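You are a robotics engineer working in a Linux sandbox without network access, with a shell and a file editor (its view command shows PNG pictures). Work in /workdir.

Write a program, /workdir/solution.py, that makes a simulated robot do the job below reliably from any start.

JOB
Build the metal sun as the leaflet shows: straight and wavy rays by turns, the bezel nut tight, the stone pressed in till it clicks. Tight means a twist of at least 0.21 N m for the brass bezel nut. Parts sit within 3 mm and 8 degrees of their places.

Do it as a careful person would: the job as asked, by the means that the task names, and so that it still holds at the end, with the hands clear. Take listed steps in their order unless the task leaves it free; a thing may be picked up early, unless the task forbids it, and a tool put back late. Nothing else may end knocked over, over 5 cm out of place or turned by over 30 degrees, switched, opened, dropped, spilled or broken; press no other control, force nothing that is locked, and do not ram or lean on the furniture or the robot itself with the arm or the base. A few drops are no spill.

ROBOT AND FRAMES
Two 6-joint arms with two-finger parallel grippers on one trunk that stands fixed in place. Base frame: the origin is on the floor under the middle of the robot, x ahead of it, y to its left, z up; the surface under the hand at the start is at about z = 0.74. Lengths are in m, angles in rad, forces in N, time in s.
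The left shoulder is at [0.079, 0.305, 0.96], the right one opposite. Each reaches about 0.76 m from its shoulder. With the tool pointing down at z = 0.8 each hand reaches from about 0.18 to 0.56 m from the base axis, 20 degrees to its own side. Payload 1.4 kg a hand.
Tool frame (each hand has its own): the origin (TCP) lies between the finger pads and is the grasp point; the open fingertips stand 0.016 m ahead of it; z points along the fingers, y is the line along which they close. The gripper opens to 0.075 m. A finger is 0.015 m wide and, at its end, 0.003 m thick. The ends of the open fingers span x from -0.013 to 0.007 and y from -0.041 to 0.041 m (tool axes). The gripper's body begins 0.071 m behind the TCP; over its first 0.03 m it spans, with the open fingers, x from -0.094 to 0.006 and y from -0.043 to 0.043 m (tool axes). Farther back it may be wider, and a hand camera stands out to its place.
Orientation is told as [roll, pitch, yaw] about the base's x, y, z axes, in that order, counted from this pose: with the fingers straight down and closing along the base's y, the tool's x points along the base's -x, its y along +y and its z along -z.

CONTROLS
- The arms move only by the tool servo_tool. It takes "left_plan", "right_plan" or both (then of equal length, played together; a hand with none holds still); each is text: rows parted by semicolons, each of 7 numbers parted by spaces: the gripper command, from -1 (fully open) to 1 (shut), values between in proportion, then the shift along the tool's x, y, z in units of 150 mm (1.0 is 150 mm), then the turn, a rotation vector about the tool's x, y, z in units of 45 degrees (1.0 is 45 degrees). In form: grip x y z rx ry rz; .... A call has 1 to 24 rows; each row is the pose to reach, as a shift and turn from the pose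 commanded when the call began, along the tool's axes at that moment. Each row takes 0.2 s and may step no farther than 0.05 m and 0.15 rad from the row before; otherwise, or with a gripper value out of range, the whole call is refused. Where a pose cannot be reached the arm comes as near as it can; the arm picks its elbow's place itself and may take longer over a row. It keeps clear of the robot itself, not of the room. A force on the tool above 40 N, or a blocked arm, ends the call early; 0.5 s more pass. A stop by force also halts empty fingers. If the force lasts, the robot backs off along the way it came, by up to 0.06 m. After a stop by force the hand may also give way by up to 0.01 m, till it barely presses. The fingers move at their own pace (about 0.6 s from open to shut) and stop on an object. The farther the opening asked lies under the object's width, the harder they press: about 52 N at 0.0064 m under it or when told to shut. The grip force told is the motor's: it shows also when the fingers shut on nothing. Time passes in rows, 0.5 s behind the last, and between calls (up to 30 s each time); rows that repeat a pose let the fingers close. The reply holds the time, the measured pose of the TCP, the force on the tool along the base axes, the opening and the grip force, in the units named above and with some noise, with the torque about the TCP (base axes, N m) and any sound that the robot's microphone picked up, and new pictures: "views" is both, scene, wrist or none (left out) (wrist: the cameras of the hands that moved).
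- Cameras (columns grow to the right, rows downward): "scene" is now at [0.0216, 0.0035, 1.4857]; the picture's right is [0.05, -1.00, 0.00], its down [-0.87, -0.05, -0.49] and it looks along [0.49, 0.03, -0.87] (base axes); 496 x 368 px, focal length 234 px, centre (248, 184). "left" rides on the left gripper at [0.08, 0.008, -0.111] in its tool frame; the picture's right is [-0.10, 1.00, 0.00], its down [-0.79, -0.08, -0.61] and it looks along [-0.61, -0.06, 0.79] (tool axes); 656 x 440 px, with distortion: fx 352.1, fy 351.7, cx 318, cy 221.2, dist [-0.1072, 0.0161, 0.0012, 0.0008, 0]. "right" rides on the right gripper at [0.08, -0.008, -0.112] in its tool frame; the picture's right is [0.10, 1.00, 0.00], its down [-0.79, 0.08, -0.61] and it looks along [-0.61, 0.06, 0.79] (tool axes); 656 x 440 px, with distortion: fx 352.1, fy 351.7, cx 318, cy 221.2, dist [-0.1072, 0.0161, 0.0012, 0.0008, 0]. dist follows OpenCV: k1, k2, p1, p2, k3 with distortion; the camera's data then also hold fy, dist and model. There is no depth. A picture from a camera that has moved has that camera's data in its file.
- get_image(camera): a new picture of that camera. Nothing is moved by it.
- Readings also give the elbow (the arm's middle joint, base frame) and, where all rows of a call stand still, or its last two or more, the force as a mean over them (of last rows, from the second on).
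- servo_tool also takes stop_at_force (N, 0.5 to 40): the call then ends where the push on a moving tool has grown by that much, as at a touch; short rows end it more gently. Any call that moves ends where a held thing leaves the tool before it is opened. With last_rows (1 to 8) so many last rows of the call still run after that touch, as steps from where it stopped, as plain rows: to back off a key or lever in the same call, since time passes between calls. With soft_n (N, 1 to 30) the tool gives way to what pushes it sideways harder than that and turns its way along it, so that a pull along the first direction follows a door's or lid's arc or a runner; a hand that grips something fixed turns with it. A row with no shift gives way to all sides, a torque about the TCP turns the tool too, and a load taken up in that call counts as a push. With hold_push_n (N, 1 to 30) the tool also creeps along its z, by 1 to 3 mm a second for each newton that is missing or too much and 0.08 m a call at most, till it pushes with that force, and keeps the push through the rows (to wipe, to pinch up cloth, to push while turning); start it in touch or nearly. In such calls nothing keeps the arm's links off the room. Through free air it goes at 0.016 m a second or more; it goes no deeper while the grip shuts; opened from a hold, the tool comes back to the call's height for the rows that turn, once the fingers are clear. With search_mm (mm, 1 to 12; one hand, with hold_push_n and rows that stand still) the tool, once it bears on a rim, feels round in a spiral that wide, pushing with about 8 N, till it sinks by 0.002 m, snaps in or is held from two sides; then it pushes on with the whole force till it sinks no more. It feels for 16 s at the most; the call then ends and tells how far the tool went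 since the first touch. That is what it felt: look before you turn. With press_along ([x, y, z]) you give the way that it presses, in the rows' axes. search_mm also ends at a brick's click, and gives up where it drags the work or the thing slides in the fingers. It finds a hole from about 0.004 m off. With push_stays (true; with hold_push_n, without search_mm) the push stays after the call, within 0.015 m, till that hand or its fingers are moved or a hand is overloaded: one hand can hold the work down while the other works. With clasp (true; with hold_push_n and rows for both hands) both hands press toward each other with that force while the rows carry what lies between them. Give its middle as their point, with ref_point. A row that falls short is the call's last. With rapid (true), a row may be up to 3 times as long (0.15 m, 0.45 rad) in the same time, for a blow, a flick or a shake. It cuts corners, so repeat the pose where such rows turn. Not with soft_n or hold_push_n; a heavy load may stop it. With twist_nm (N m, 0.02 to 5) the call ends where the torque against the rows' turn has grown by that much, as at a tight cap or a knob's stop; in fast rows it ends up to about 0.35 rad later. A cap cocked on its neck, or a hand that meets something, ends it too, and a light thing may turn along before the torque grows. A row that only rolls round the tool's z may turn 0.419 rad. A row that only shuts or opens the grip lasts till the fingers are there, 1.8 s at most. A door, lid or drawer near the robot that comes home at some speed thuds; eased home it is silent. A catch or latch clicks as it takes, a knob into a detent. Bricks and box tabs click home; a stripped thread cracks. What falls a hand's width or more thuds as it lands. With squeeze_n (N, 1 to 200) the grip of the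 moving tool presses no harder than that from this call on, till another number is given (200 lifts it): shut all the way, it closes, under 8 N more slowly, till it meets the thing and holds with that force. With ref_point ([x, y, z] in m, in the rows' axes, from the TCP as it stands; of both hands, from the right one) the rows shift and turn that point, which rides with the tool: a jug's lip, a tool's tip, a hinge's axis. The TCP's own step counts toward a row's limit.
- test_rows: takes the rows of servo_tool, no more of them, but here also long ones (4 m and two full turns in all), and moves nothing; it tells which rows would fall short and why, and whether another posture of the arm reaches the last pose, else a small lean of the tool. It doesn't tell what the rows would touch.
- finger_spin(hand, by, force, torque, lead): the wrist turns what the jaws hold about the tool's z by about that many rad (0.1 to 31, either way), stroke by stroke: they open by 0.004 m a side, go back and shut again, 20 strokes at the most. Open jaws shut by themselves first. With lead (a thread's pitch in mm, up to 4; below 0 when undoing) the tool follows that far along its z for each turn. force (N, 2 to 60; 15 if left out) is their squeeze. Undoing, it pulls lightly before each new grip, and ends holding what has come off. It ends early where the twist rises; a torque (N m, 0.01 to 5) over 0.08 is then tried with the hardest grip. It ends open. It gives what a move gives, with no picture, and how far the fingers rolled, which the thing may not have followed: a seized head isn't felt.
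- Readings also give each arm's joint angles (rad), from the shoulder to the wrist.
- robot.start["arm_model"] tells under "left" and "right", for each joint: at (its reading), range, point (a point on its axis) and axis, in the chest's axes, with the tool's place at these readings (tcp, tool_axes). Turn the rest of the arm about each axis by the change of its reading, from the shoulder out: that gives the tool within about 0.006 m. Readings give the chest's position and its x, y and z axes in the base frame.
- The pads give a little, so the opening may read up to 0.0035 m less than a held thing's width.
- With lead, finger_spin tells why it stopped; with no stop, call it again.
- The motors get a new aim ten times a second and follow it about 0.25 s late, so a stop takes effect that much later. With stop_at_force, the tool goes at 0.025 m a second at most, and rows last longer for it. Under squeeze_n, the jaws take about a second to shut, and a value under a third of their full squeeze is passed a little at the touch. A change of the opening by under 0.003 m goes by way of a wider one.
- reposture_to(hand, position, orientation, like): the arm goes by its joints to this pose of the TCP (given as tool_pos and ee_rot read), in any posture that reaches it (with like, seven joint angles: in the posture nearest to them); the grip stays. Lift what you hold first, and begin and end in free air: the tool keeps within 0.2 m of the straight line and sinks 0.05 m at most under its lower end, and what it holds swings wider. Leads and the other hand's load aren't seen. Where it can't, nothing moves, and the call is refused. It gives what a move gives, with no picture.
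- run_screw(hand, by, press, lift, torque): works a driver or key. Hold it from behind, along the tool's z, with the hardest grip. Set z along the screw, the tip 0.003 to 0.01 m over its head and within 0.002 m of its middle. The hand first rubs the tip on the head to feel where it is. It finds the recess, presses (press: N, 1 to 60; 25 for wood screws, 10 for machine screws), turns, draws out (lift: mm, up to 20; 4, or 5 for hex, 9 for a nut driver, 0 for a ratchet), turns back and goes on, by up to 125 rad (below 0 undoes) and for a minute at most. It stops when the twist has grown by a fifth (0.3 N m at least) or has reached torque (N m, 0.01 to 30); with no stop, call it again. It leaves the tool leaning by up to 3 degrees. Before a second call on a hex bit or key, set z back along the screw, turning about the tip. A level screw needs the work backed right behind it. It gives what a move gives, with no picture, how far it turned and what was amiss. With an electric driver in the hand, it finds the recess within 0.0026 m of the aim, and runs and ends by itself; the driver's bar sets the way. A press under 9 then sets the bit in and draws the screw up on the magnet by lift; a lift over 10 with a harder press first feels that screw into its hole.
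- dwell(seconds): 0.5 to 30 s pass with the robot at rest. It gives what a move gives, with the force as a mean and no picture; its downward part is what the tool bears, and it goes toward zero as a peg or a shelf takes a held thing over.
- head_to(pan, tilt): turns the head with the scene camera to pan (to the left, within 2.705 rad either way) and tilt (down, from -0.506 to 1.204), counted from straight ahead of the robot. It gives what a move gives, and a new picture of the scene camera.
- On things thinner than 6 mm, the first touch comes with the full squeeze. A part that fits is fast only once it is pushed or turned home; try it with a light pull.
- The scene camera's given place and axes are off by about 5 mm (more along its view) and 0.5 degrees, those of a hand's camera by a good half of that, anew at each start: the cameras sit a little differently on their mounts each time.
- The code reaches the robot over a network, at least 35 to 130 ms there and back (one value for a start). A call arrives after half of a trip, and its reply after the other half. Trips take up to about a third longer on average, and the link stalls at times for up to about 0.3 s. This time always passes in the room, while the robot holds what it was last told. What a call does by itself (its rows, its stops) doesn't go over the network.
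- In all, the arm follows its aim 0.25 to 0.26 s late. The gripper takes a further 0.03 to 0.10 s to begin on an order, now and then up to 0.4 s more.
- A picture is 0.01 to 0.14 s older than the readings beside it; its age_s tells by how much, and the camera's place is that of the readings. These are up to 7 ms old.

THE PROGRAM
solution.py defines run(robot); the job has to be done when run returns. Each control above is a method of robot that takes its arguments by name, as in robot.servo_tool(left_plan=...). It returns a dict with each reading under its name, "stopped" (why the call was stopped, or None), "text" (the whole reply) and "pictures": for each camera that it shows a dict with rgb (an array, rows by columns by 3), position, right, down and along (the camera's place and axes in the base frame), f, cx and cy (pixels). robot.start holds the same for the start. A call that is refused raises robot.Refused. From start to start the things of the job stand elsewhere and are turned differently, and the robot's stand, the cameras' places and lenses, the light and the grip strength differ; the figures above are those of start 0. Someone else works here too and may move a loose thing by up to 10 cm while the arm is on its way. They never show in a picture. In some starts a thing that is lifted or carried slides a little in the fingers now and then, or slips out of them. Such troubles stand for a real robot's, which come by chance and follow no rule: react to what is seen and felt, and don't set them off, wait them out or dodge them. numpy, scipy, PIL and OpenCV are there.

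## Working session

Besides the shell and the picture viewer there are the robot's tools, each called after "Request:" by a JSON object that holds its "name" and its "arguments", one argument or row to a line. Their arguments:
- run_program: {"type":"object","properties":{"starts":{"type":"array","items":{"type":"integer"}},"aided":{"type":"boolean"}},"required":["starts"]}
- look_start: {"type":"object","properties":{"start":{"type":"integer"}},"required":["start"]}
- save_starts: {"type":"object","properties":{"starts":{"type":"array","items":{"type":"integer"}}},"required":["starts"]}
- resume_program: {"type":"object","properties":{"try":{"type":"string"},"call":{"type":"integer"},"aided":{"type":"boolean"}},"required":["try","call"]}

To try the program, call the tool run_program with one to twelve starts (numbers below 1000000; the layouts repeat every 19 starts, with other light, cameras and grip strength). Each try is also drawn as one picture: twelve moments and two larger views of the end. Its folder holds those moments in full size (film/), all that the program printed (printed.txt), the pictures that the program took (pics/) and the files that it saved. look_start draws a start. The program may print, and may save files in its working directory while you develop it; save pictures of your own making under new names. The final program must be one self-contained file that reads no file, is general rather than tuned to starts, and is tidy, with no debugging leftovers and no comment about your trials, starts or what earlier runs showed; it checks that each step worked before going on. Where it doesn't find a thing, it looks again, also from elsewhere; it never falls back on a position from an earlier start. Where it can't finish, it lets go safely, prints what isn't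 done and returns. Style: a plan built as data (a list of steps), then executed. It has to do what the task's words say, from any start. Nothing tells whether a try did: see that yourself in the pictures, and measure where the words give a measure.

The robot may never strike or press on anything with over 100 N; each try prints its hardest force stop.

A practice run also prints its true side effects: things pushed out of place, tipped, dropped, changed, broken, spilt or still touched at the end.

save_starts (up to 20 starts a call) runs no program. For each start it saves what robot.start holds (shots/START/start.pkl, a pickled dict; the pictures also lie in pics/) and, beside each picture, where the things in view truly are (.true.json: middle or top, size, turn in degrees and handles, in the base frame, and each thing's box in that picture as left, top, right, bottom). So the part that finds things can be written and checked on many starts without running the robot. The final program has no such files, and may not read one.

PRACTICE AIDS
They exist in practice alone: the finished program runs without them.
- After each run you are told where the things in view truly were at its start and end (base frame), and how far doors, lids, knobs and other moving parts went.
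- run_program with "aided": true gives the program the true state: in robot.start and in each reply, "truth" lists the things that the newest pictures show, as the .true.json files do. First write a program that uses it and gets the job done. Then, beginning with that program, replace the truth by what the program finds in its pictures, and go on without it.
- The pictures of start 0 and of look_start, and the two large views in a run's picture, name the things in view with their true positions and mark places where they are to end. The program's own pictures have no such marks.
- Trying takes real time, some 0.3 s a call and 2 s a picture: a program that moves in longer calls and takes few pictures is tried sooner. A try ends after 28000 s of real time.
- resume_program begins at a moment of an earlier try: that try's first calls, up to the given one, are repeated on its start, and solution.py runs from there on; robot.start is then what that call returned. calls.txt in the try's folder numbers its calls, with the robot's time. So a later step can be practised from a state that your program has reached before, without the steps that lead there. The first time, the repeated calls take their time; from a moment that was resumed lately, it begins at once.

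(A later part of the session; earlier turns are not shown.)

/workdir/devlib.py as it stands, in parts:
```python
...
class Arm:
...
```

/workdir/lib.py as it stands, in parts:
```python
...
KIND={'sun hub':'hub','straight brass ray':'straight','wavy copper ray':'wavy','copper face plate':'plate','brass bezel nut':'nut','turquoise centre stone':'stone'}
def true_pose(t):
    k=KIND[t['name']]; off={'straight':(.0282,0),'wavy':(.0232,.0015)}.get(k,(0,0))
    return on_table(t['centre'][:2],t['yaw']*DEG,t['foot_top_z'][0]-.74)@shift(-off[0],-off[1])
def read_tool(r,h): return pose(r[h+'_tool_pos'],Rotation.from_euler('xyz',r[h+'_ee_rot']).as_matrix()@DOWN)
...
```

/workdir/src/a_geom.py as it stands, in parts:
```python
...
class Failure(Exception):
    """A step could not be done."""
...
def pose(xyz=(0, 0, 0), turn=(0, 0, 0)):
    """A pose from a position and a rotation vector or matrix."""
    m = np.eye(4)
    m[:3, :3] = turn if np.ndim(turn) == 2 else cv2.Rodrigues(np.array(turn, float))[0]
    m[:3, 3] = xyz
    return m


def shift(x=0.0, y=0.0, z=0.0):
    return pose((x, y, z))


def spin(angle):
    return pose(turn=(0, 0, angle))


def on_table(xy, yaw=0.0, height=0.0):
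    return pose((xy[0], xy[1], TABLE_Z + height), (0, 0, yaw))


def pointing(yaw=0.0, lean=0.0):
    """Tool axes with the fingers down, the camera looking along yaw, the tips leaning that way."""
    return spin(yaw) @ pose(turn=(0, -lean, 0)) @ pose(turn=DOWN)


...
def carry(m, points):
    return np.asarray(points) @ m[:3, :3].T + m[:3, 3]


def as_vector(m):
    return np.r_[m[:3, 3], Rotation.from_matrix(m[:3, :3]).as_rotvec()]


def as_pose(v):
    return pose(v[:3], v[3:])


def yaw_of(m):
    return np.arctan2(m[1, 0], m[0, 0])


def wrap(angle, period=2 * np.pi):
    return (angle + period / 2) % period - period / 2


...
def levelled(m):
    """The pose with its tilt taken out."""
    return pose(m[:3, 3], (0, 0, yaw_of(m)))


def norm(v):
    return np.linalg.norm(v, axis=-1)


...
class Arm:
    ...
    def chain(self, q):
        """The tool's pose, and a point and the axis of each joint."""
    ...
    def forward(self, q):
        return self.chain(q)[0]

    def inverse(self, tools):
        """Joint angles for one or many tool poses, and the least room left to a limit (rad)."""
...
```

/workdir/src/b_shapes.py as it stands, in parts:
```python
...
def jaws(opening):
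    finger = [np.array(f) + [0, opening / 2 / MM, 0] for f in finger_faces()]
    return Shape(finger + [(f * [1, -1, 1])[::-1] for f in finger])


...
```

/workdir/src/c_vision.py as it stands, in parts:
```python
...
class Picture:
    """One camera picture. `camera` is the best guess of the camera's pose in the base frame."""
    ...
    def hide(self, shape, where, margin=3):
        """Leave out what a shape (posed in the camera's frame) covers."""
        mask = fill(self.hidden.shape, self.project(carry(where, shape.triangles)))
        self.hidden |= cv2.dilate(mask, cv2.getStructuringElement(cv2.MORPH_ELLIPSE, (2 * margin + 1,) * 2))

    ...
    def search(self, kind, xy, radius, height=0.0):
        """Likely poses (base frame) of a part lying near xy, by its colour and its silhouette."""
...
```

View /workdir/v/a.png

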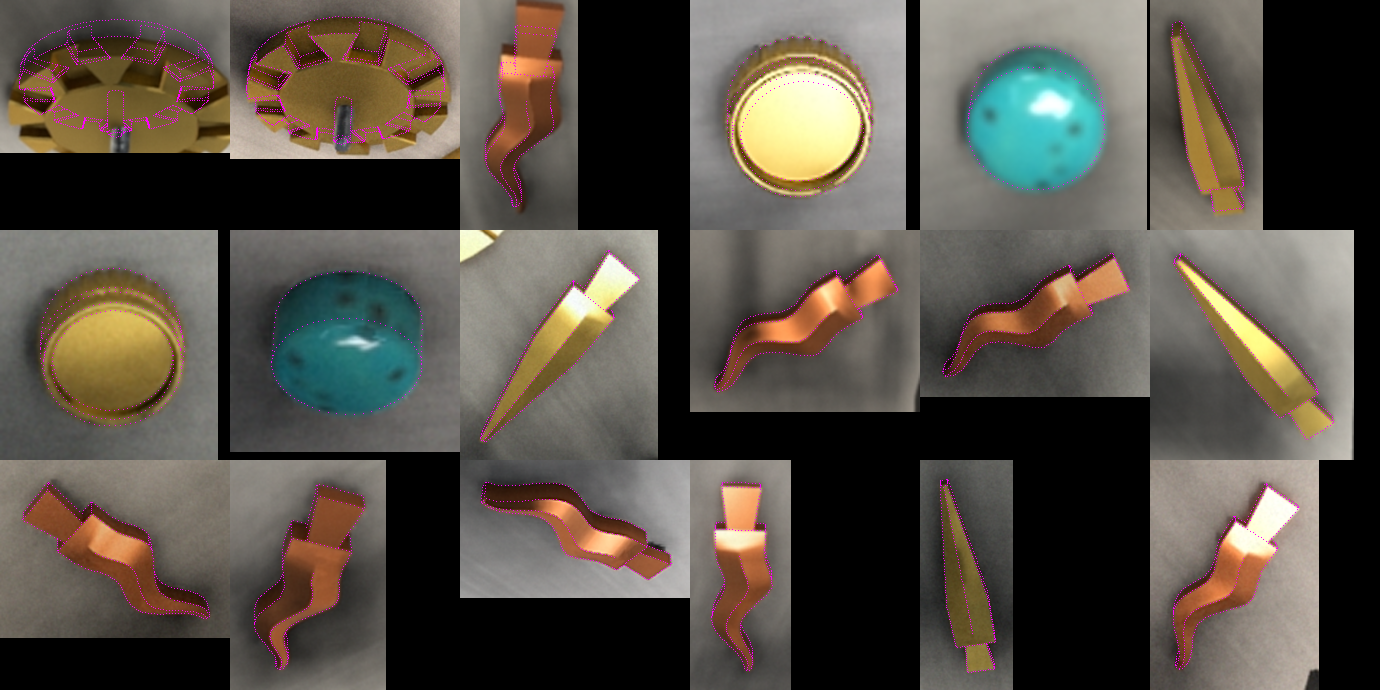

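```bash
cd /workdir; cat > t2.py <<'E'
from lib import *
from scipy.optimize import least_squares
OBS=pickle.load(open('obs006.pkl','rb'))
def grav(A,q):
    m,P,AX=A.chain(q)
    com=[None,(P[1]+P[2])/2,(P[2]+P[3])/2,P[4],P[5],carry(m,[-0.035,0,-0.09])]; w=[0,1.4,1.0,.45,.4,.8]
    return np.array([sum(w[j]*AX[i]@np.cross(com[j]-P[i],[0,0,-9.8]) for j in range(max(i,1),6)) for i in range(6)])
G={}
for o in OBS:
    if o['f'][3]<.8: continue
    h=o['h']; o['A']=A=Arm(o['am'],[0,0,.96]); o['q']=q=np.array(o['r'][h+'_joint angles'])[A.JOINTS]
    o['g']=grav(A,q); o['sg']=np.tanh((q-np.array(o['prev'][h+'_joint angles'])[A.JOINTS])/.02)
    m,P,AX=A.chain(q); o['P']=P; o['AX']=AX
    kind=KIND[o['t']['name']]; C=np.linalg.inv(o['f'][1]*.3+np.diag([1,1,1,1,1,1.]))+np.diag([.5e-3]*3+[.004,.004,.008])**2
    if kind in('plate','nut','stone'): C[5,5]+=100; C[3,3]+=.03**2; C[4,4]+=.03**2
    o['W']=np.linalg.cholesky(np.linalg.inv(C)).T; o['kind']=kind
    o['T']=true_pose(o['t']); o['T']=o['T']@spin(wrap(yaw_of(inv(o['T'])@read_tool(o['r'],h)@o['mount']@o['f'][0]),np.pi/5 if kind=='hub' else 1e-6 if kind not in RAYS else 7)*0)
    G.setdefault((o['s'],h),[]).append(o)
print('grav range',np.min([o['g'] for g in G.values() for o in g],0),np.max([o['g'] for g in G.values() for o in g],0))
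def err(o,x):
    dq=x[:6]+x[6:12]*o['g']+x[12:18]*o['sg']+x[18:24]*np.tanh(o['g']/.1)+x[24:30]*(o['q']-[0,.8,1.2,.5,1.57,0])
    cam=as_pose(x[36:42])@o['A'].forward(o['q']+dq)@as_pose(x[30:36])@o['mount']
    D=inv(cam@o['f'][0])@o['T']
    if o['kind'] not in RAYS: a=yaw_of(D); D=D@spin(-a+(wrap(a,np.pi/5) if o['kind']=='hub' else 0))
    return as_vector(D)
base=np.r_[[.015]*3,[.05]*3,np.zeros(36)]
opts={'dq':{},'g':{(6,12):[0,.003,.004,.02,.02,.02]},'g+s':{(6,12):[0,.003,.004,.02,.02,.02],(12,18):.004},'g+s+mount':{(6,12):[0,.003,.004,.02,.02,.02],(12,18):.004,(30,36):[.001]*3+[.003]*3},
 'g+s+gain':{(6,12):[0,.003,.004,.02,.02,.02],(12,18):.004,(24,30):.01},'g+s+base':{(6,12):[0,.003,.004,.02,.02,.02],(12,18):.004,(36,42):[.003]*3+[.003]*3},'g+s+b':{(6,12):[0,.003,.004,.02,.02,.02],(12,18):.004,(18,24):.004}}
for name,op in opts.items():
    sig=base.copy()
    for (a,b),v in op.items(): sig[a:b]=v
    k=np.flatnonzero(sig); E=[];X=[];c=0
    for key,O in G.items():
        def full(y): x=np.zeros(42); x[k]=y*sig[k]; return x
        r=least_squares(lambda y:np.r_[np.ravel([o['W']@err(o,full(y)) for o in O]),y],np.zeros(len(k))); c+=r.cost
        x=full(r.x); X.append(x); E+=[err(o,x) for o in O if o['kind'] in RAYS+('hub',)]
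    print(name,int(c),np.sqrt(np.mean(np.square(E),0))*([1e3]*3+[1/DEG]*3))
    if name in('g+s',): print((np.array(X)[:,:18]*1e3).round(1))
E
python t2.py
```

```text
grav range [ 0.     5.669  3.972  0.047 -0.079 -0.002] [ 0.    14.961  6.607  1.293  0.156  0.002]
dq 2647 [3.124 2.245 2.232 1.025 1.059 0.669]
g 2195 [2.68  1.859 2.042 0.967 1.151 0.632]
g+s 1421 [1.785 1.553 1.676 1.095 0.944 0.526]
[[ -19.7   23.8  -32.9   45.    -3.8   -0.1    0.     0.7   -1.2   -6.9 -170.8   -0.3    5.3    0.8    0.4   -4.5   26.    -2.9]
 [   7.4   16.2    9.5   -6.8   19.4   -1.6    0.     0.4   -4.1    6.9   -1.4    0.    -0.4    0.2    0.1   -7.1    6.9   -2.6]
 [  -3.8    0.1   11.5  -20.5   -2.    14.6    0.    -0.6    0.8   10.5   17.9   -0.1    1.1   -0.5   -1.3    1.1   -1.5   -1.9]
 [   3.8  -10.4    3.1   -4.6   -1.   -85.4    0.     0.9    0.2   -2.5   21.1   -0.1   -1.2    0.6    0.4   -1.9    3.5   -2.2]
 [ -18.    60.1   77.6  -10.4  -33.5  -99.8    0.    -5.3  -12.8   81.2   20.7   -0.4   -5.6   23.8    7.3   34.6  -11.6  -12.5]
 [  -1.8    7.4    0.4   14.2   -1.9   22.6    0.     0.6   -3.6    0.6   50.1   -0.2   -4.8    0.9    1.3   -0.4    2.    -4.8]
 [ -19.5   18.6   10.9   80.3   -3.4   73.4    0.     2.6  -15.8   12.4   30.8    0.1   -8.5   -1.6    2.4    1.     1.1    1.9]
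 [  -2.4  -39.2   -4.   -95.6   23.1   15.5    0.    -1.1   18.9   13.6   48.3    0.1   11.3   -1.3   -1.     0.5   -4.3    2.6]
 [   5.    -6.4   -1.9  -13.7    7.9  -36.3    0.     0.1    1.4    7.5   -4.3    0.2   -2.    -0.9   -0.9    2.3    1.3    2.6]
 [  -6.7   -5.3   -3.9    8.2   -7.4   -0.3    0.     1.    -0.8    1.9   -5.6   -0.    -1.9   -0.3    0.5   -4.8    1.9   -2. ]
 [  20.     4.    -3.3   11.9    7.   -57.4    0.     1.9   -2.8    0.6  -27.5    0.   -29.    -7.2   -4.     0.1    3.    -1.3]
 [ -12.5   28.2  -10.1   21.4  -24.   -48.5    0.    -0.8   -2.9   -0.7  -95.3    0.1   -1.    -5.3   -8.2   -9.   -12.8   -0.8]]
g+s+mount 1166 [1.701 1.301 1.551 1.209 0.911 0.436]
g+s+gain 666 [1.032 1.062 1.464 0.802 0.68  0.546]
g+s+base 581 [1.01  0.927 1.45  0.722 0.738 0.391]
g+s+b 1335 [1.758 1.417 1.599 1.085 0.979 0.5  ]
```

```bash
cd /workdir; cat > t3.py <<'E'
exec(open('t2.py').read().split('def err')[0])
from scipy.optimize import minimize
def fk(A,q,links):
    m=np.eye(4)
    for point,axis,angle,l in zip(A.points,A.axes,q-A.at,links):
        turn=cv2.Rodrigues(axis*angle)[0]
        m=m@pose(point)@as_pose(l)@pose(turn=turn)@pose(-point)
    return m@A.tool
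names=['dq']*6+['g']*6+['s']*6+['b']*6+['gain']*6+['mp']*3+['mr']*3+(['bp']*3+['br']*3)+(['lp']*3+['lr']*3)*5+['sin']*12+['droop']*2
N=len(names)
def err(o,x):
    q=o['q']; dq=x[:6]+x[6:12]*o['g']+x[12:18]*o['sg']+x[18:24]*np.tanh(o['g']/.1)+x[24:30]*(q-[0,.8,1.2,.5,1.57,0])+x[72:78]*np.sin(2*q)+x[78:84]*np.cos(2*q)
    cam=fk(o['A'],q+dq,x[36:72].reshape(6,6))@as_pose(x[30:36])@o['mount']
    cam=pose(o['P'][0])@pose(turn=o['AX'][1]*o['g'][1]*x[84])@pose(-o['P'][0])@cam
    D=inv(cam@o['f'][0])@o['T']
    if o['kind'] not in RAYS: a=yaw_of(D); D=D@spin(-a+(wrap(a,np.pi/5) if o['kind']=='hub' else 0))
    return as_vector(D)
groups={'dq1':[0],'dq23':[1,2],'dqw':[3,4,5],'g2':[7],'g3':[8],'g4':[9],'g5':[10],'s1':[12],'s23':[13,14],'sw':[15,16,17],'b':[22,23],'gain1':[24],'gain23':[25,26],'gainw':[27,28,29],'mp':[30,31,32],'mr':[33,34,35],'bp':[36,37],'bz':[38],'br':[39,40],
 'lp':[i for i in range(42,72) if names[i]=='lp'],'lr':[i for i in range(42,72) if names[i]=='lr'],'sin123':[72,73,74,78,79,80],'sinw':[75,76,77,81,82,83],'droop':[84]}
def sigs(t):
    s=np.full(N,1e-7)
    for v,k in zip(np.exp(t),groups.values()): s[k]=v
    return s
t=np.log([.01,.01,.04,.001,.001,.005,.01]+[.002]*16+[.0005]); X={k:np.zeros(N) for k in G}
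for it in range(3):
    LIN={}
    for key,O in G.items():
        x=X[key]; r=np.ravel([o['W']@err(o,x) for o in O])
        J=np.array([(np.ravel([o['W']@err(o,x+1e-5*e) for o in O])-r)/1e-5 for e in np.eye(N)]).T
        LIN[key]=(J,J@x-r)
    def nll(t):
        s=sigs(t[:-1]); c=0
        for J,y in LIN.values():
            K=(J*s**2)@J.T+np.eye(len(y))*np.exp(2*t[-1]); L=np.linalg.cholesky(K); c+=.5*(np.linalg.solve(L,y)**2).sum()+np.log(np.diag(L)).sum()
        return c
    res=minimize(nll,np.r_[t,0],method='L-BFGS-B',bounds=[(-10,0)]*len(t)+[(-2,2)]); t=res.x[:-1]; s=sigs(t)
    for key,(J,y) in LIN.items(): X[key]=s**2*(J.T@np.linalg.solve((J*s**2)@J.T+np.eye(len(y))*np.exp(2*res.x[-1]),y))
print(res.fun,np.exp(res.x[-1]),{k:round(float(v)*1e3,1) for k,v in zip(groups,np.exp(t))})
E=[err(o,X[k]) for k,O in G.items() for o in O if o['kind'] in RAYS+('hub',)]; print(np.sqrt(np.mean(np.square(E),0))*([1e3]*3+[1/DEG]*3))
for k in G: print(k,(X[k][[0,1,2,3,4,5,7,8,9,12,13,14,15,16,17,24,25,26,36,37,38,39,40]]*1e3).round(0).astype(int))
E
python t3.py
```

```text
grav range [ 0.     5.669  3.972  0.047 -0.079 -0.002] [ 0.    14.961  6.607  1.293  0.156  0.002]
545.5557119952438 0.4975705788900216 {'dq1': 5.1, 'dq23': 1.1, 'dqw': 33.7, 'g2': 0.1, 'g3': 3.9, 'g4': 22.1, 'g5': 3.9, 's1': 2.1, 's23': 2.7, 'sw': 3.4, 'b': 3.7, 'gain1': 0.3, 'gain23': 12.9, 'gainw': 0.2, 'mp': 1.9, 'mr': 5.6, 'bp': 5.1, 'bz': 0.1, 'br': 9.3, 'lp': 0.0, 'lr': 2.7, 'sin123': 15.5, 'sinw': 2.4, 'droop': 0.0}
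[0.324 0.252 0.672 0.496 0.553 0.241]
(0, 'right') [ -2   0   0  35  15   8   0   5   1  -1  -1   0  -1   2  -2   0  -3 -11  14   2   0   0 -14]
(0, 'left') [ 5  0  0 -4 27 -3  0  1 -1 -2  0  1 -1 -1 -3  0  0  1  2 -3  0 -1 -1]
(1, 'right') [ -1   0   0 -24  -3  21   0   2   9  -1  -1  -2   1  -3  -2   0   4 -12  -3   0   0  -2 -10]
(1, 'left') [ -1   0   0   0   1 -87   0   0   2  -2  -1   1  -1   1  -1   0   2   2   0  -3   0   5   2]
(3, 'right') [ -1   0   0  43  17 -74   0   6  29  -2   3  -8   4   0  -2   0   2   6   4   7   0   0   7]
(3, 'left') [  1   0   0  11   1  27   0   4   0  -2  -1   0   0  -2  -1   0  -1  -3   7   0   0   0 -18]
(8, 'right') [-1  0  0 36 -8 76  0  2  2  0 -4 -2  0  2  2  0  1 -4  6 -3  0 -4  2]
(8, 'left') [ -7   0   0 -62  15  -1   0   4  57   0  -2  -4  12  -2   2   0  -4  27   0   5   0   0  18]
(13, 'right') [ -6   0   0 -24  15 -40   0   3   3  -3   0   0  -1  -2   0   0   2  -7  -3   3   0   4  -7]
(13, 'left') [ 1  0  0 10 -4  5  0  0  9 -2  0  1 -1 -1 -1  0  2  1  3 -1  0  2  0]
(16, 'right') [  0   0   0  24  15 -54   0   1   5   0  -1   1   1   1   0   0   1   2   8   3   0  -6  -9]
(16, 'left') [  1   0   0   9  14 -27   0   3   8  -1  -1   1   0  -2  -4   0   2  -6   6  -3   0  -1 -18]
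```

```bash
cd /workdir/src
cat > d_calib.py <<'E'


# ---------------------------------------------------------------- calibration

@dataclass(eq=False)
class Part:
    kind: str
    pose: np.ndarray = None   # in the base frame; only its position counts until it's measured
    measured: bool = False
    done: bool = False

    @property
    def shape(self):
        return SHAPES[self.kind]

    @property
    def xy(self):
        """The middle of the part."""
        return carry(self.pose, [0.025 * (self.measured and self.kind in RAYS), 0, 0])[:2]


class Calibration:
    """A Kalman filter over both arms' errors and the places of the parts seen lying on the table."""
    ARM_SPREAD = np.ravel([
        [0.008, 0.008, 0.008, 0.04, 0.03, 0.05],       # joint offsets
        [0, 0.01, 0.05, 0.15, 0.05, 0],                # sag, by the hand's lever on each joint
        [0.012, 0.012, 0.012, 0.003, 0.003, 0.003],    # errors that vary with each joint's angle
        [0.012, 0.012, 0.012, 0.003, 0.003, 0.003],
        [0.005, 0.005, 0.002, 0.008, 0.008, 0],        # the arm's foot
        [0.002, 0.002, 0.002, 0.005, 0.005, 0.005]])   # the gripper on its flange
    NOISE = np.diag(np.square([0.7 * MM] * 3 + [0.004] * 3))

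    def __init__(self):
        size = len(self.ARM_SPREAD)
        self.slots = {side: slice(i * size, (i + 1) * size) for i, side in enumerate(SIDES)}
        self.state = np.zeros(2 * size)
        self.cover = np.diag(np.tile(self.ARM_SPREAD ** 2, 2))

    def tool(self, hand, q, state=None):
        """Where the tool truly is at these joint readings."""
        offset, sag, sine, cosine, foot, flange = (self.state if state is None else state)[
            self.slots[hand.side]].reshape(6, 6)
        tool, points, axes = hand.arm.chain(q)
        lever = np.cross(axes, carry(tool, [-0.035, 0, -0.09]) - points)[:, 2]
        q = q + offset + sag * lever + sine * np.sin(2 * q) + cosine * np.cos(2 * q)
        return pose(points[0]) @ as_pose(foot) @ pose(-points[0]) @ hand.arm.forward(q) @ as_pose(flange)

    def forget(self, part):
        self.slots.pop(part, None)

    def learn(self, hand, part, fit):
        """Take in one sighting of a part that lies flat on the table."""
        seen = hand.tool @ hand.mount @ fit.pose
        if part not in self.slots:
            self.slots[part] = slice(len(self.state), len(self.state) + 3)
            self.state = np.r_[self.state, seen[:2, 3], yaw_of(seen)]
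            self.cover = np.pad(self.cover, (0, 3)) + np.diag(np.pad([0.01, 0.01, 1.0], (len(self.cover), 0)))
        slot, period = self.slots[part], {"hub": np.pi / 5, "straight": 2 * np.pi, "wavy": 2 * np.pi}.get(part.kind)

        def miss(state):
            camera = self.tool(hand, hand.q, state) @ hand.mount
            step = inv(camera @ fit.pose) @ on_table(state[slot][:2], state[slot][2])
            yaw = yaw_of(step)
            return as_vector(step @ spin((wrap(yaw, period) if period else 0) - yaw))

        noise = np.linalg.inv(0.2 * fit.weight + np.eye(6)) + self.NOISE
        if not period:
            noise += np.diag([0, 0, 1e-6, 1e-3, 1e-3, 1])
        state, slope = self.state, np.zeros((6, len(self.state)))
        for _ in range(2):
            now = miss(state)
            for i in np.r_[self.slots[hand.side], slot]:
                slope[:, i] = (miss(state + 1e-5 * (np.arange(len(state)) == i)) - now) / 1e-5
            surprise = slope @ (state - self.state) - now
            doubt = np.linalg.inv(slope @ self.cover @ slope.T + noise)
            gain = self.cover @ slope.T @ doubt
            state = self.state + gain @ surprise
        if surprise @ doubt @ surprise > 40:
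            self.forget(part)
        else:
            self.state, self.cover = state, self.cover - gain @ slope @ self.cover
        return surprise @ doubt @ surprise
E
cat > e_hand.py <<'E'


# ---------------------------------------------------------------- hands

class Hand:
    """One arm with its gripper and camera. Poses given to it are true poses, not readings."""
    MOUNTS = {"left": pose((0.0803, 0.0077, -0.1113), (-0.496, -0.547, 1.602)),
              "right": pose((0.0803, -0.0077, -0.1113), (-0.534, -0.484, 1.4155))}
    FULL_OPENING = 0.075

    def __init__(self, robot, side, calibration):
        self.robot, self.side, self.calibration = robot, side, calibration
        self.arm = Arm(robot.start["arm_model"][side], robot.start["chest position"])
        self.mount, self.mount_fits = self.MOUNTS[side], []
        self.take(robot.start)
        self.aim = self.arm.forward(self.q)       # the pose last commanded, in the robot's own terms
        self.opening = self.FULL_OPENING          # the opening last commanded
        self.lag = np.array([4, 14, 12, 13, 9, 7]) * 1e-3   # by how much friction holds each joint back

    def take(self, reply):
        self.reply = reply
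        self.q = np.array(reply[self.side + "_joint angles"])[Arm.JOINTS]
        self.width = reply[self.side + "_gripper_width"]
        return reply

    @property
    def tool(self):
        return self.calibration.tool(self, self.q)

    def joints_for(self, tool):
        """The joint readings at which the tool truly has this pose."""
        reading = tool
        for _ in range(4):
            q = self.arm.inverse(reading)[0]
            reading = self.arm.forward(q) @ inv(self.calibration.tool(self, q)) @ tool
        q, room = self.arm.inverse(reading)
        if room < 0:
            raise Failure("a pose is out of the %s arm's reach" % self.side)
        return q

    def play(self, aims, **options):
        """Send aims (in the robot's own terms) as rows; a stop ends them."""
        grip = 1 - 2 * self.opening / self.FULL_OPENING
        for start in range(0, len(aims), 24):
            rows = [as_vector(inv(self.aim) @ aim) / ([0.15] * 3 + [np.pi / 4] * 3) for aim in aims[start:start + 24]]
            plan = "; ".join(" ".join("%.6f" % v for v in (grip, *row)) for row in rows)
            self.take(self.robot.servo_tool(**{self.side + "_plan": plan}, **options))
            self.aim = aims[start:start + 24][-1]
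            if self.reply["stopped"]:
                self.aim = self.arm.forward(self.q)
                break
        return self.reply

    def path_to(self, q, step):
        """Aims from the last one to joint angles q: the joints turn the tool, which keeps to a straight line."""
        first, start, end = self.arm.inverse(self.aim)[0], self.aim[:3, 3], self.arm.forward(q)[:3, 3]
        count = int(max(norm(end - start) / step, np.abs(q - first).max() / 0.14)) + 1
        while True:
            aims = [self.aim]
            for t in np.arange(1, count + 1) / count:
                swept = self.arm.forward(first + t * (q - first))
                line = pose(start + t * (end - start), swept[:3, :3])
                tries = [line + k * (swept - line) for k in (0, 0.2, 0.4, 0.6, 0.8, 1)]
                aims.append(next((m for m in tries if self.arm.inverse(m)[1] > 0), swept))
            steps = np.array([as_vector(inv(a) @ b) for a, b in zip(aims, aims[1:])])
            if norm(steps[:, :3]).max() < 0.048 and norm(steps[:, 3:]).max() < 0.145:
                return aims[1:]
            count += 1 + count // 8

    def move(self, *tools, step=0.035, **options):
        """Go through these poses, to within what friction leaves (some millimetres)."""
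        aims, last = [], self.aim
        try:
            for tool in tools:
                aims += self.path_to(self.joints_for(tool), step)
                self.aim = aims[-1]
        finally:
            self.aim = last
        if self.play(aims + aims[-1:], **options)["stopped"]:
            raise Failure("the %s arm was stopped: %s" % (self.side, self.reply["stopped"]))

    def descend(self, tool, drop=0.012, within=1.0 * MM, tries=4):
        """Come down on a pose from above, every joint from one side and with its lag made up for."""
        goal, above = self.joints_for(tool), self.joints_for(shift(z=drop) @ tool)
        self.way = np.where(goal - above < -np.array([1, 0, 0, 0, 1, 1]), -1, 1)
        run_up = self.way * np.maximum(self.way * (goal - above), 0.005)
        for _ in range(tries):
            aims = self.path_to(goal - run_up - self.way * self.lag, 0.025)
            aims += aims[-1:] + [self.arm.forward(goal - run_up * t + self.way * self.lag)
                                 for t in (1, 0.75, 0.5, 0.3, 0.12, 0, 0)]
            if self.play(aims)["stopped"]:
                raise Failure("the %s arm was stopped: %s" % (self.side, self.reply["stopped"]))
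            self.lag = np.clip(self.lag + 0.7 * self.way * (goal - self.q), -0.02, 0.04)
            miss = as_vector(inv(tool) @ self.tool)
            self.note("descend", mmdeg(miss), (self.lag * 1e3).round(0))
            if max(norm(miss[:3] * [1, 1, 0.6]), 0.04 * norm(miss[3:])) < within:
                return True
        return False

    def sink(self, depth, rate=2 * MM, **options):
        """Carry a descent on, straight down."""
        q = self.arm.inverse(self.aim)[0]
        change = self.joints_for(shift(z=-depth) @ self.tool) - self.q
        count = int(abs(depth) / rate) + 1
        return self.play([self.arm.forward(q + change * min(i / count, 1)) for i in range(1, count + 2)], **options)

    def grip(self, opening, **options):
        self.opening = opening
        return self.play([self.aim] * 3, **options)

    def look(self):
        """A picture from this hand's camera, with the fingers left out of it."""
        picture = Picture(self.robot.get_image(camera=self.side)["pictures"][self.side])
        fingers = jaws(self.width)
        if self.width > 0.07 and len(self.mount_fits) < 7:
            nominal, spread = self.MOUNTS[self.side], [3 * MM] * 3 + [0.004] * 3
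            fit = max((picture.fit(fingers, inv(nominal) @ shift(x), spread, (14, 10, 8, 6, 4, 3, 2, 1.5, 1.2))
                       for x in (-3 * MM, 0, 3 * MM)), key=lambda f: f.score)
            self.mount_fits.append(as_vector(inv(fit.pose) @ inv(nominal)))
            self.mount = as_pose(np.median(self.mount_fits, axis=0)) @ nominal
        picture.camera = self.tool @ self.mount
        picture.hide(fingers, inv(self.mount))
        return picture
E
cat > f_see.py <<'E'


# ---------------------------------------------------------------- measuring parts

def locate(picture, kind, xy, radius, height=0.0):
    """The best fit of a part lying near xy, or None."""
    spread = [0.005, 0.005, 0.01, 0.05, 0.05, 0.1 if kind in RAYS + ("hub",) else 1e-4]
    guesses = picture.search(kind, xy, radius, height)
    if kind == "hub":
        guesses = [guess @ spin(yaw * DEG) for guess in guesses[:1] for yaw in range(0, 36, 9)]
    fits = []
    for scale in (1, 0.92, 1.08):
        for guess in guesses:
            guess = inv(picture.camera) @ guess
            guess[:3, 3] *= scale
            fits.append(picture.fit(SHAPES[kind], guess, spread, (10, 8, 6, 6, 4, 4, 3, 2, 1.5, 1.2)))
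        fits = [fit for fit in fits if fit.share > 0.7 and fit.score > 50]
        if fits:
            return min(fits, key=lambda f: norm((picture.camera @ f.pose)[:2, 3] - xy) - f.share)
    return None


def measure(hand, part, radius=0.03, picture=None):
    """Find a part in a new picture, learn from it, and note its pose as this hand sees it from here."""
    picture = picture or hand.look()
    fit = locate(picture, part.kind, part.xy, radius)
    if fit is None:
        return False
    chi = hand.calibration.learn(hand, part, fit)
    picture.camera = hand.tool @ hand.mount
    guess = inv(picture.camera) @ levelled(picture.camera @ fit.pose)
    spread = [0.005, 0.005, 0.002, 0.006, 0.006, 0.1 if part.kind in RAYS + ("hub",) else 1e-4]
    fit = picture.fit(part.shape, guess, spread, (3, 2, 1.5, 1.2))
    part.pose, part.measured = levelled(picture.camera @ fit.pose), True
    hand.note("measure", part.kind, mmdeg(as_vector(picture.camera @ fit.pose)), round(fit.share, 2), int(chi))
    return True
E
cd /workdir; cat > dbg.py <<'E'


# ---- development wrapper
import pickle as _pk
np.set_printoptions(suppress=True, linewidth=200, precision=3)
_F = open('dbg.txt', 'w')
def mmdeg(v): return np.r_[v[:3]*1e3, v[3:]/DEG].round(1)
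def note(*a): print(*a, file=_F, flush=True)
Hand.note = staticmethod(note)
class Spy:
    def __init__(s, robot):
        s.r = robot; s.start = robot.start; s.Refused = robot.Refused; s.log = [('start', {}, robot.start)]; s.truth = {}
        if 'arm_model' not in s.start: s.start['arm_model'] = _pk.load(open('/workdir/shots/0/start.pkl', 'rb'))['arm_model']
    def __getattr__(s, name):
        def f(**k):
            r = getattr(s.r, name)(**k); s.log.append((name, k, r))
            known = ('stopped', 'text', 'clock', 'pictures', 'chest', 'head', 'left_', 'right_', 'truth', 'taken')
            extra = {a: b for a, b in r.items() if not a.startswith(known)}
            if r.get('stopped') or extra or name not in ('servo_tool', 'get_image'): note('#', len(s.log)-1, name, r.get('stopped'), extra)
            if name == 'get_image': note('# pic', len(s.log)-1)
            return r
        return f
    def save(s): _pk.dump(s.log, open('log.pkl', 'wb'))
KIND={'sun hub':'hub','straight brass ray':'straight','wavy copper ray':'wavy','copper face plate':'plate','brass bezel nut':'nut','turquoise centre stone':'stone'}
E
cat > x1.py <<'E'
def tr(robot,kind):
    for n,k,r in robot.log[::-1]:
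        t=[(t['centre'],t['yaw'],t['tilt']) for t in r.get('truth',[]) if KIND.get(t['name'])==kind]
        if t: return t
def run(robot):
    robot=Spy(robot); cal=Calibration(); H={s:Hand(robot,s,cal) for s in SIDES}; h=H['right']
    try:
        H['left'].move(shift(.17,.56,.98)@pointing(60*DEG))
        hub=Part('hub',on_table(tr(robot,'hub')[0][0]))
        az=np.arctan2(*(hub.xy-h.arm.base)[::-1])
        for yaw,lean,z in ((0,0,.11),(70,0,.08),(-70,0,.08),(0,20,.09),(0,0,.06)):
            h.move(on_table(hub.xy,height=z)@pointing(az+yaw*DEG,lean*DEG)); measure(h,hub,.04)
        h.opening=.03
        g=shift(z=.016+.012)@hub.pose; g=pose(g[:3,3])@pointing(az)
        h.descend(shift(z=.02)@g); measure(h,hub,.01)
        g=shift(z=.016+.011)@hub.pose; g=pose(g[:3,3])@pointing(az)
        h.descend(g)
        h.grip(0); note('w',h.width,h.reply['right_force']); h.look(); note(tr(robot,'hub'))
        h.move(shift(z=.03)@g,step=.01); note('lift',mmdeg(as_vector(inv(g)@h.tool)),h.reply['right_force']); h.look(); note(tr(robot,'hub'))
        g2=pose(g[:3,3]+[-.02,-.06,0])@pointing(az+1)
        h.move(shift(z=.03)@g2,step=.01); h.look(); note(tr(robot,'hub'))
        h.move(shift(z=-.003)@g2,step=.005); note(mmdeg(as_vector(inv(g2)@h.tool)))
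        h.grip(.03); h.move(shift(z=.06)@g2); h.look(); note(tr(robot,'hub'))
    finally: robot.save()
E
cat > build.sh <<'E'
cd /workdir; cat src/[a-z]_*.py dbg.py $1 > solution.py
E
sh build.sh x1.py; python -c "import ast;ast.parse(open('/workdir/solution.py').read())"
```

```text
(no output)
```

Request:
{"name": "run_program", "arguments": {
  "starts": [0],
  "aided": true
}}

```text
start 0: the program ran to its end; ended at 49 s after 28 calls; force stops 0; side effects: none; picture: runs/007_start0/film.png
truly, at the start (base frame, m): sun hub middle [0.376, -0.014, 0.754], turned -94.0 degrees; straight brass ray middle [0.403, 0.302, 0.745], turned 90.0 degrees; wavy copper ray middle [0.457, -0.265, 0.745], turned -83.0 degrees; straight brass ray middle [0.385, -0.243, 0.745], turned -91.0 degrees; wavy copper ray middle [0.41, 0.126, 0.745], turned -173.0 degrees; straight brass ray middle [0.57, -0.011, 0.745], turned -114.0 degrees; wavy copper ray middle [0.306, -0.234, 0.745], turned -67.0 degrees; straight brass ray middle [0.61, -0.128, 0.745], turned -112.0 degrees; wavy copper ray middle [0.585, 0.107, 0.745], turned 6.0 degrees; straight brass ray middle [0.454, -0.023, 0.745], turned -88.0 degrees; wavy copper ray middle [0.379, -0.143, 0.745], turned 29.0 degrees; copper face plate middle [0.467, 0.47, 0.747], turned 27.0 degrees; brass bezel nut middle [0.447, -0.344, 0.748], turned -73.0 degrees; turquoise centre stone middle [0.395, -0.454, 0.748], turned 55.0 degrees; polish tin middle [0.42, 0.675, 0.748], turned -98.0 degrees
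truly, at the end (base frame, m): sun hub middle [0.356, -0.074, 0.754], turned -38.0 degrees; straight brass ray middle [0.403, 0.302, 0.745], turned 90.0 degrees; wavy copper ray middle [0.457, -0.265, 0.745], turned -83.0 degrees; straight brass ray middle [0.385, -0.243, 0.745], turned -91.0 degrees; wavy copper ray middle [0.41, 0.126, 0.745], turned -173.0 degrees; straight brass ray middle [0.57, -0.011, 0.745], turned -114.0 degrees; wavy copper ray middle [0.306, -0.234, 0.745], turned -67.0 degrees; straight brass ray middle [0.61, -0.128, 0.745], turned -112.0 degrees; wavy copper ray middle [0.585, 0.107, 0.745], turned 6.0 degrees; straight brass ray middle [0.454, -0.023, 0.745], turned -88.0 degrees; wavy copper ray middle [0.379, -0.143, 0.745], turned 29.0 degrees; copper face plate middle [0.467, 0.47, 0.747], turned 27.0 degrees; polish tin middle [0.42, 0.675, 0.748], turned -98.0 degrees; leaflet middle [0.771, -0.097, 0.873], turned -95.0 degrees; teal mailer right lid wing middle [0.346, 0.865, 0.741], turned to 0.0 degrees (shut 90.0, open 0.0); teal mailer lid flap middle [0.45, 0.783, 0.741], turned to -0.0 degrees (shut 90.0, open 0.0)
truly, parts that move: teal mailer lid flap turns from 90 (shut) to 0 (open) degrees: -0 at the start, -0 to -0 on the way, -0 at the end; teal mailer right lid wing turns from 90 (shut) to 0 (open) degrees: 0 at the start, 0 to 0 on the way, 0 at the end
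```

```bash
cd /workdir; cat $(ls -d runs/* | tail -1)/dbg.txt
```

```text
# 1 servo_tool None {"left joints allow a turn about the tool's z of": [1.92, -2.269]}
# 2 servo_tool None {"right joints allow a turn about the tool's z of": [2.094, -2.094]}
# pic 3
measure hub [364.7 -13.5 739.9   0.1  -0.   14.1] 0.96 1
# 4 servo_tool None {"right joints allow a turn about the tool's z of": [3.316, -0.873]}
# pic 5
measure hub [363.8 -14.5 740.    0.1  -0.1  13.4] 0.94 1
# 6 servo_tool None {"right joints allow a turn about the tool's z of": [0.873, -3.316]}
# pic 7
measure hub [364.1 -17.4 739.5  -0.   -0.1  13.8] 0.97 3
# 8 servo_tool None {"right joints allow a turn about the tool's z of": [2.094, -2.094]}
# pic 9
measure hub [363.4 -17.  739.9  -0.   -0.1  13.6] 0.94 0
# 10 servo_tool None {"right joints allow a turn about the tool's z of": [2.094, -2.094]}
# pic 11
measure hub [362.6 -16.3 739.1   0.    0.   14. ] 0.95 6
# 12 servo_tool None {"right joints allow a turn about the tool's z of": [2.094, -2.094]}
descend [ 0.7 -1.9  0.2 -0.1 -0.   0.2] [ 8. 16.  8. 11. 10.  8.]
# 13 servo_tool None {"right joints allow a turn about the tool's z of": [2.094, -2.094]}
descend [ 0.2  0.9 -0.4  0.1  0.1 -0.2] [ 6. 16.  8. 12.  9.  9.]
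# pic 14
measure hub [363.4 -16.5 739.6   0.1  -0.   13.7] 0.94 1
# 15 servo_tool None {"right joints allow a turn about the tool's z of": [2.094, -2.094]}
descend [ 0.5  0.9  0.1  0.1  0.1 -0.1] [ 4. 17.  7. 12.  8.  7.]
# 16 servo_tool None {"right joints allow a turn about the tool's z of": [2.094, -2.094]}
descend [ 0.6  0.9 -0.1 -0.2  0.2  0. ] [ 3. 16.  9. 16. 10.  6.]
# 17 servo_tool None {"right joints allow a turn about the tool's z of": [2.094, -2.094]}
descend [ 0.4  1.1  0.9  0.1  0.1 -0.1] [ 1. 14.  9. 16.  9.  5.]
# 18 servo_tool None {"right joints allow a turn about the tool's z of": [2.094, -2.094]}
descend [-0.7  0.1  0.3  0.1 -0.2 -0. ] [ 0. 14.  8. 13.  8.  5.]
# 19 servo_tool None {"right joints allow a turn about the tool's z of": [2.094, -2.094]}
w 0.007 [-0.8, -0.2, 2.6]
# pic 20
[([0.376, -0.013, 0.754], -94.0, 0)]
# 21 servo_tool None {"right joints allow a turn about the tool's z of": [2.094, -2.094]}
lift [ 8.4 -1.2 -7.9  0.2  2.   0.1] [-0.3, -0.2, -5.3]
# pic 22
[([0.37, -0.019, 0.761], -94.0, 2)]
# 23 servo_tool None {"right joints allow a turn about the tool's z of": [3.142, -1.047]}
# pic 24
[([0.352, -0.078, 0.773], -38.0, 2)]
# 25 servo_tool None {"right joints allow a turn about the tool's z of": [3.142, -1.047]}
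[ 0.4  0.8  1.  -0.2 -0.3  0.5]
# 26 servo_tool None {"right joints allow a turn about the tool's z of": [3.142, -1.047]}
# 27 servo_tool None {"right joints allow a turn about the tool's z of": [3.142, -1.047]}
# pic 28
[([0.356, -0.074, 0.754], -38.0, 0)]
```

```bash
cd /workdir
python - <<'E'
s=open('src/e_hand.py').read()
a=s.index('    def play('); b=s.index('    def grip(')
s=s[:a]+'''    def play(self, aims, **options):
        """Send aims (joint angles) as rows; a stop ends them."""
        grip = 1 - 2 * self.opening / self.FULL_OPENING
        for start in range(0, len(aims), 24):
            origin, part = inv(self.arm.forward(self.aim)), aims[start:start + 24]
            rows = [as_vector(origin @ self.arm.forward(aim)) / ([0.15] * 3 + [np.pi / 4] * 3) for aim in part]
            plan = "; ".join(" ".join("%.6f" % v for v in (grip, *row)) for row in rows)
            self.take(self.robot.servo_tool(**{self.side + "_plan": plan}, **options))
            self.aim = part[-1]
            if self.reply["stopped"]:
                self.aim = self.q
                break
        return self.reply

    def follow(self, path, **options):
        """Lead the joints along a path, each pushed on by what its friction holds it back."""
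        aims, last = [self.aim], self.q
        for q in path:
            lead = np.where(np.abs(q - last) > 1e-3, np.sign(q - last) * self.FRICTION, aims[-1] - last)
            aim = q + np.clip(lead, -self.FRICTION, self.FRICTION)
            aims.append(aim if self.arm.inverse(self.arm.forward(aim))[1] > -0.02 else q)
            last = q
        self.run(aims[1:] + aims[-1:], **options)

    def run(self, aims, **options):
        """Play aims, with rows put in where a step would be too long; a stop is a failure."""
        rows = [self.aim]
        for aim in aims:
            step = as_vector(inv(self.arm.forward(rows[-1])) @ self.arm.forward(aim))
            rows += list(np.linspace(rows[-1], aim, int(max(norm(step[:3]) / 0.046, norm(step[3:]) / 0.14)) + 2)[1:])
        if self.play(rows[1:], **options)["stopped"]:
            raise Failure("the %s arm was stopped: %s" % (self.side, self.reply["stopped"]))

    def line(self, first, last, step):
        """Joint angles from first to last: the joints turn the tool, which keeps to a straight line."""
        start, end = (self.arm.forward(q)[:3, 3] for q in (first, last))
        count, path = int(max(norm(end - start) / step, np.abs(last - first).max() / 0.11)) + 1, []
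        for t in np.arange(1, count + 1) / count:
            swept = self.arm.forward(first + t * (last - first))
            straight = pose(start + t * (end - start), swept[:3, :3])
            q, room = self.arm.inverse(np.linspace(straight, swept, 6))
            path.append(q[np.argmax(np.r_[room[:-1] > 0, True])])
        return path

    def move(self, *tools, step=0.03):
        """Go through these poses, to within a few millimetres."""
        path = [self.q]
        for tool in tools:
            path += self.line(path[-1], self.joints_for(tool), step)
        self.follow(path[1:])

    def descend(self, tool, drop=0.012, within=1.0 * MM, tries=4):
        """Come down on a pose from above, every joint from a known side, till the readings agree with it."""
        goal, above = self.joints_for(tool), self.joints_for(shift(z=drop) @ tool)
        way = np.where(goal - above < -np.array([1, 0, 0, 0, 1, 1]), -1, 1)
        run_up = way * np.maximum(way * (goal - above), 0.008)
        for _ in range(tries):
            back = [q - way * self.FRICTION for q in self.line(self.q, goal - run_up, 0.025)]
            self.run(back + back[-1:] + [goal - run_up * t + way * self.lag for t in (1, 0.75, 0.5, 0.3, 0.12, 0, 0)])
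            self.lag = np.clip(self.lag + 0.7 * way * (goal - self.q), -0.02, 0.04)
            miss = as_vector(inv(tool) @ self.tool)
            self.note("descend", mmdeg(miss), (self.lag * 1e3).round(0))
            if max(norm(miss[:3] * [1, 1, 0.6]), 0.04 * norm(miss[3:])) < within:
                return True
        return False

    def sink(self, depth, rate=2 * MM, **options):
        """Carry a descent on, straight down."""
        change = self.joints_for(shift(z=-depth) @ self.tool) - self.q
        count = int(abs(depth) / rate) + 1
        return self.play([self.aim + change * min(i / count, 1) for i in range(1, count + 2)], **options)

'''+s[b:]
s=s.replace("self.aim = self.arm.forward(self.q)       # the pose last commanded, in the robot's own terms","self.aim = self.q                         # the joint angles last commanded")
s=s.replace("self.lag = np.array([4, 14, 12, 13, 9, 7]) * 1e-3   # by how much friction holds each joint back","self.lag = self.FRICTION                  # the same, as the last descents found it")
s=s.replace("    FULL_OPENING = 0.075\n","    FULL_OPENING = 0.075\n    FRICTION = np.array([4, 14, 10, 13, 9, 7]) * 1e-3   # by how much each joint trails its aim\n")
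open('src/e_hand.py','w').write(s)
s=open('dbg.py').read()
s=s.replace("if not a.startswith(known)}","if not a.startswith(known) and 'joints allow' not in a}")
s+='''
def truths(robot,kind):
    for n,k,r in robot.log[::-1]:
        t=[(t['centre'],t['yaw'],t['tilt']) for t in r.get('truth',[]) if KIND.get(t['name'])==kind]
        if t: return t
    return []
'''
open('dbg.py','w').write(s)
E
cat > x2.py <<'E'
def seat(k): return spin(k*np.pi/5)@shift(.0465)
def in_hand(h,ray,held,pic):
    sp=[.004,.003,.002,.05,.05,.15]
    F=[pic.fit(ray.shape,inv(h.mount)@held@shift(.018)@spin(a)@shift(-.018),sp,(12,10,8,6,4,3,2,1.5,1.2)) for a in (-.1,0,.1)]
    f=max(F,key=lambda f:f.score); note('in hand',mmdeg(as_vector(inv(held)@h.mount@f.pose)),round(f.share,2),int(f.score))
    return h.mount@f.pose,f.pose
def run(robot):
    robot=Spy(robot); cal=Calibration(); H={s:Hand(robot,s,cal) for s in SIDES}; h=H['right']
    try:
        H['left'].move(shift(.17,.56,.98)@pointing(60*DEG))
        hub=Part('hub',on_table(truths(robot,'hub')[0][0])); st=[t for t in robot.start['truth']]
        az=np.arctan2(*(hub.xy-h.arm.base)[::-1])
        for yaw,lean,z in ((0,0,.11),(70,0,.08),(-70,0,.08),(0,20,.09)):
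            h.move(on_table(hub.xy,height=z)@pointing(az+yaw*DEG,lean*DEG)); measure(h,hub,.04)
        seated=[]
        for kind,xy,opt,want in (('wavy',(.379,-.143),0,0),('straight',(.454,-.023),1,-90),('wavy',(.457,-.265),0,-60),('straight',(.385,-.243),0,110),('wavy',(.306,-.234),1,180)):
            ray=Part(kind,on_table(xy)); a=np.arctan2(*(ray.xy-h.arm.base)[::-1]); h.opening=.075
            h.move(on_table(xy,height=.07)@pointing(a)); 
            if not measure(h,ray,.04): note('not found'); continue
            gx={('straight',0):.014,('straight',1):.019,('wavy',0):.018,('wavy',1):.024}[kind,opt]
            G=shift(gx,.002*(kind=='wavy'),.0168)@pointing(opt*np.pi)
            if h.arm.inverse(ray.pose@G)[1]<.05: note('unreachable'); continue
            h.opening=.036
            h.move(shift(z=.025)@ray.pose@G); measure(h,ray,.01)
            h.descend(ray.pose@G,within=.0015); h.grip(0); held=inv(h.tool)@ray.pose; note('w',h.width,h.reply['right_force'])
            h.move(shift(z=.03)@ray.pose@G,step=.01); note('lift',mmdeg(as_vector(inv(shift(z=.03)@ray.pose@G)@h.tool)))
            held,_=in_hand(h,ray,held,h.look())
            k=round(wrap(want*DEG-yaw_of(hub.pose))/(np.pi/5))
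            h.move(shift(z=.035)@ray.pose@G,shift(z=.035)@hub.pose@seat(k)@G)
            for z in (.016,.008,.008):
                h.descend(shift(z=z)@hub.pose@seat(k)@shift(.0003)@inv(held),within=.0007 if z<.01 else .003)
                pic=h.look(); held,rp=in_hand(h,ray,held,pic); pic.hide(ray.shape,rp)
                for r,m in seated: pic.hide(r.shape,inv(pic.camera)@hub.pose@m)
                f=pic.fit(hub.shape,inv(pic.camera)@hub.pose,[.004,.004,.002,.01,.01,.03],(10,8,6,4,3,2,1.5,1.2))
                e=as_vector(inv(f.pose@seat(k))@rp); note('hub',mmdeg(as_vector(inv(hub.pose)@pic.camera@f.pose)),round(f.share,2),int(f.score),'ERR',mmdeg(e))
                hub.pose=pic.camera@f.pose
                if z<.01 and abs(e[0]-.0003)<.0006 and abs(e[1]-.007*e[5])<.0006: break
            z0=h.tool[2,3]; h.sink(e[2]+.003); note('sunk',(z0-h.tool[2,3])*1e3,h.reply['right_force'],h.reply['stopped'])
            h.grip(.026); h.move(shift(z=.04)@h.tool,step=.01); pic=h.look()
            f=pic.fit(hub.shape,inv(pic.camera)@hub.pose,[.004,.004,.002,.01,.01,.03],(10,8,6,4,3,2,1.5,1.2))
            g=pic.fit(ray.shape,f.pose@seat(k),[.002,.002,.003,.05,.05,.05],(10,8,6,4,3,2,1.5,1.2))
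            note('AFTER',mmdeg(as_vector(inv(hub.pose)@pic.camera@f.pose)),round(f.share,2),mmdeg(as_vector(inv(f.pose@seat(k))@g.pose)),round(g.share,2))
            hub.pose=levelled(pic.camera@f.pose); seated.append((ray,seat(k)))
    finally: robot.save()
E
sh build.sh x2.py
```

```text
(no output)
```

Request:
{"name": "run_program", "arguments": {
  "starts": [0],
  "aided": true
}}

```text
start 0: the program ran to its end; ended at 239 s after 131 calls; force stops 0; side effects: none; picture: runs/008_start0/film.png
truly, at the start (base frame, m): sun hub middle [0.376, -0.014, 0.754], turned -94.0 degrees; straight brass ray middle [0.403, 0.302, 0.745], turned 90.0 degrees; wavy copper ray middle [0.457, -0.265, 0.745], turned -83.0 degrees; straight brass ray middle [0.385, -0.243, 0.745], turned -91.0 degrees; wavy copper ray middle [0.41, 0.126, 0.745], turned -173.0 degrees; straight brass ray middle [0.57, -0.011, 0.745], turned -114.0 degrees; wavy copper ray middle [0.306, -0.234, 0.745], turned -67.0 degrees; straight brass ray middle [0.61, -0.128, 0.745], turned -112.0 degrees; wavy copper ray middle [0.585, 0.107, 0.745], turned 6.0 degrees; straight brass ray middle [0.454, -0.023, 0.745], turned -88.0 degrees; wavy copper ray middle [0.379, -0.143, 0.745], turned 29.0 degrees; copper face plate middle [0.467, 0.47, 0.747], turned 27.0 degrees; brass bezel nut middle [0.447, -0.344, 0.748], turned -73.0 degrees; turquoise centre stone middle [0.395, -0.454, 0.748], turned 55.0 degrees; polish tin middle [0.42, 0.675, 0.748], turned -98.0 degrees
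truly, at the end (base frame, m): sun hub middle [0.376, -0.014, 0.754], turned -94.0 degrees; straight brass ray middle [0.403, 0.302, 0.745], turned 90.0 degrees; wavy copper ray middle [0.413, -0.074, 0.745], turned -61.0 degrees; straight brass ray middle [0.336, 0.051, 0.745], turned 122.0 degrees; wavy copper ray middle [0.41, 0.126, 0.745], turned -173.0 degrees; straight brass ray middle [0.57, -0.011, 0.745], turned -114.0 degrees; wavy copper ray middle [0.308, -0.032, 0.745], turned -164.0 degrees; straight brass ray middle [0.61, -0.128, 0.745], turned -112.0 degrees; wavy copper ray middle [0.585, 0.107, 0.745], turned 6.0 degrees; straight brass ray middle [0.451, -0.023, 0.745], turned -80.0 degrees; wavy copper ray middle [0.465, 0.006, 0.75], turned 88.0 degrees; copper face plate middle [0.467, 0.47, 0.747], turned 27.0 degrees; polish tin middle [0.42, 0.675, 0.748], turned -98.0 degrees; teal mailer right lid wing middle [0.346, 0.865, 0.741], turned to 0.0 degrees (shut 90.0, open 0.0); teal mailer lid flap middle [0.45, 0.783, 0.741], turned to -0.0 degrees (shut 90.0, open 0.0)
truly, parts that move: teal mailer lid flap turns from 90 (shut) to 0 (open) degrees: -0 at the start, -0 to -0 on the way, -0 at the end; teal mailer right lid wing turns from 90 (shut) to 0 (open) degrees: 0 at the start, 0 to 0 on the way, 0 at the end
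```

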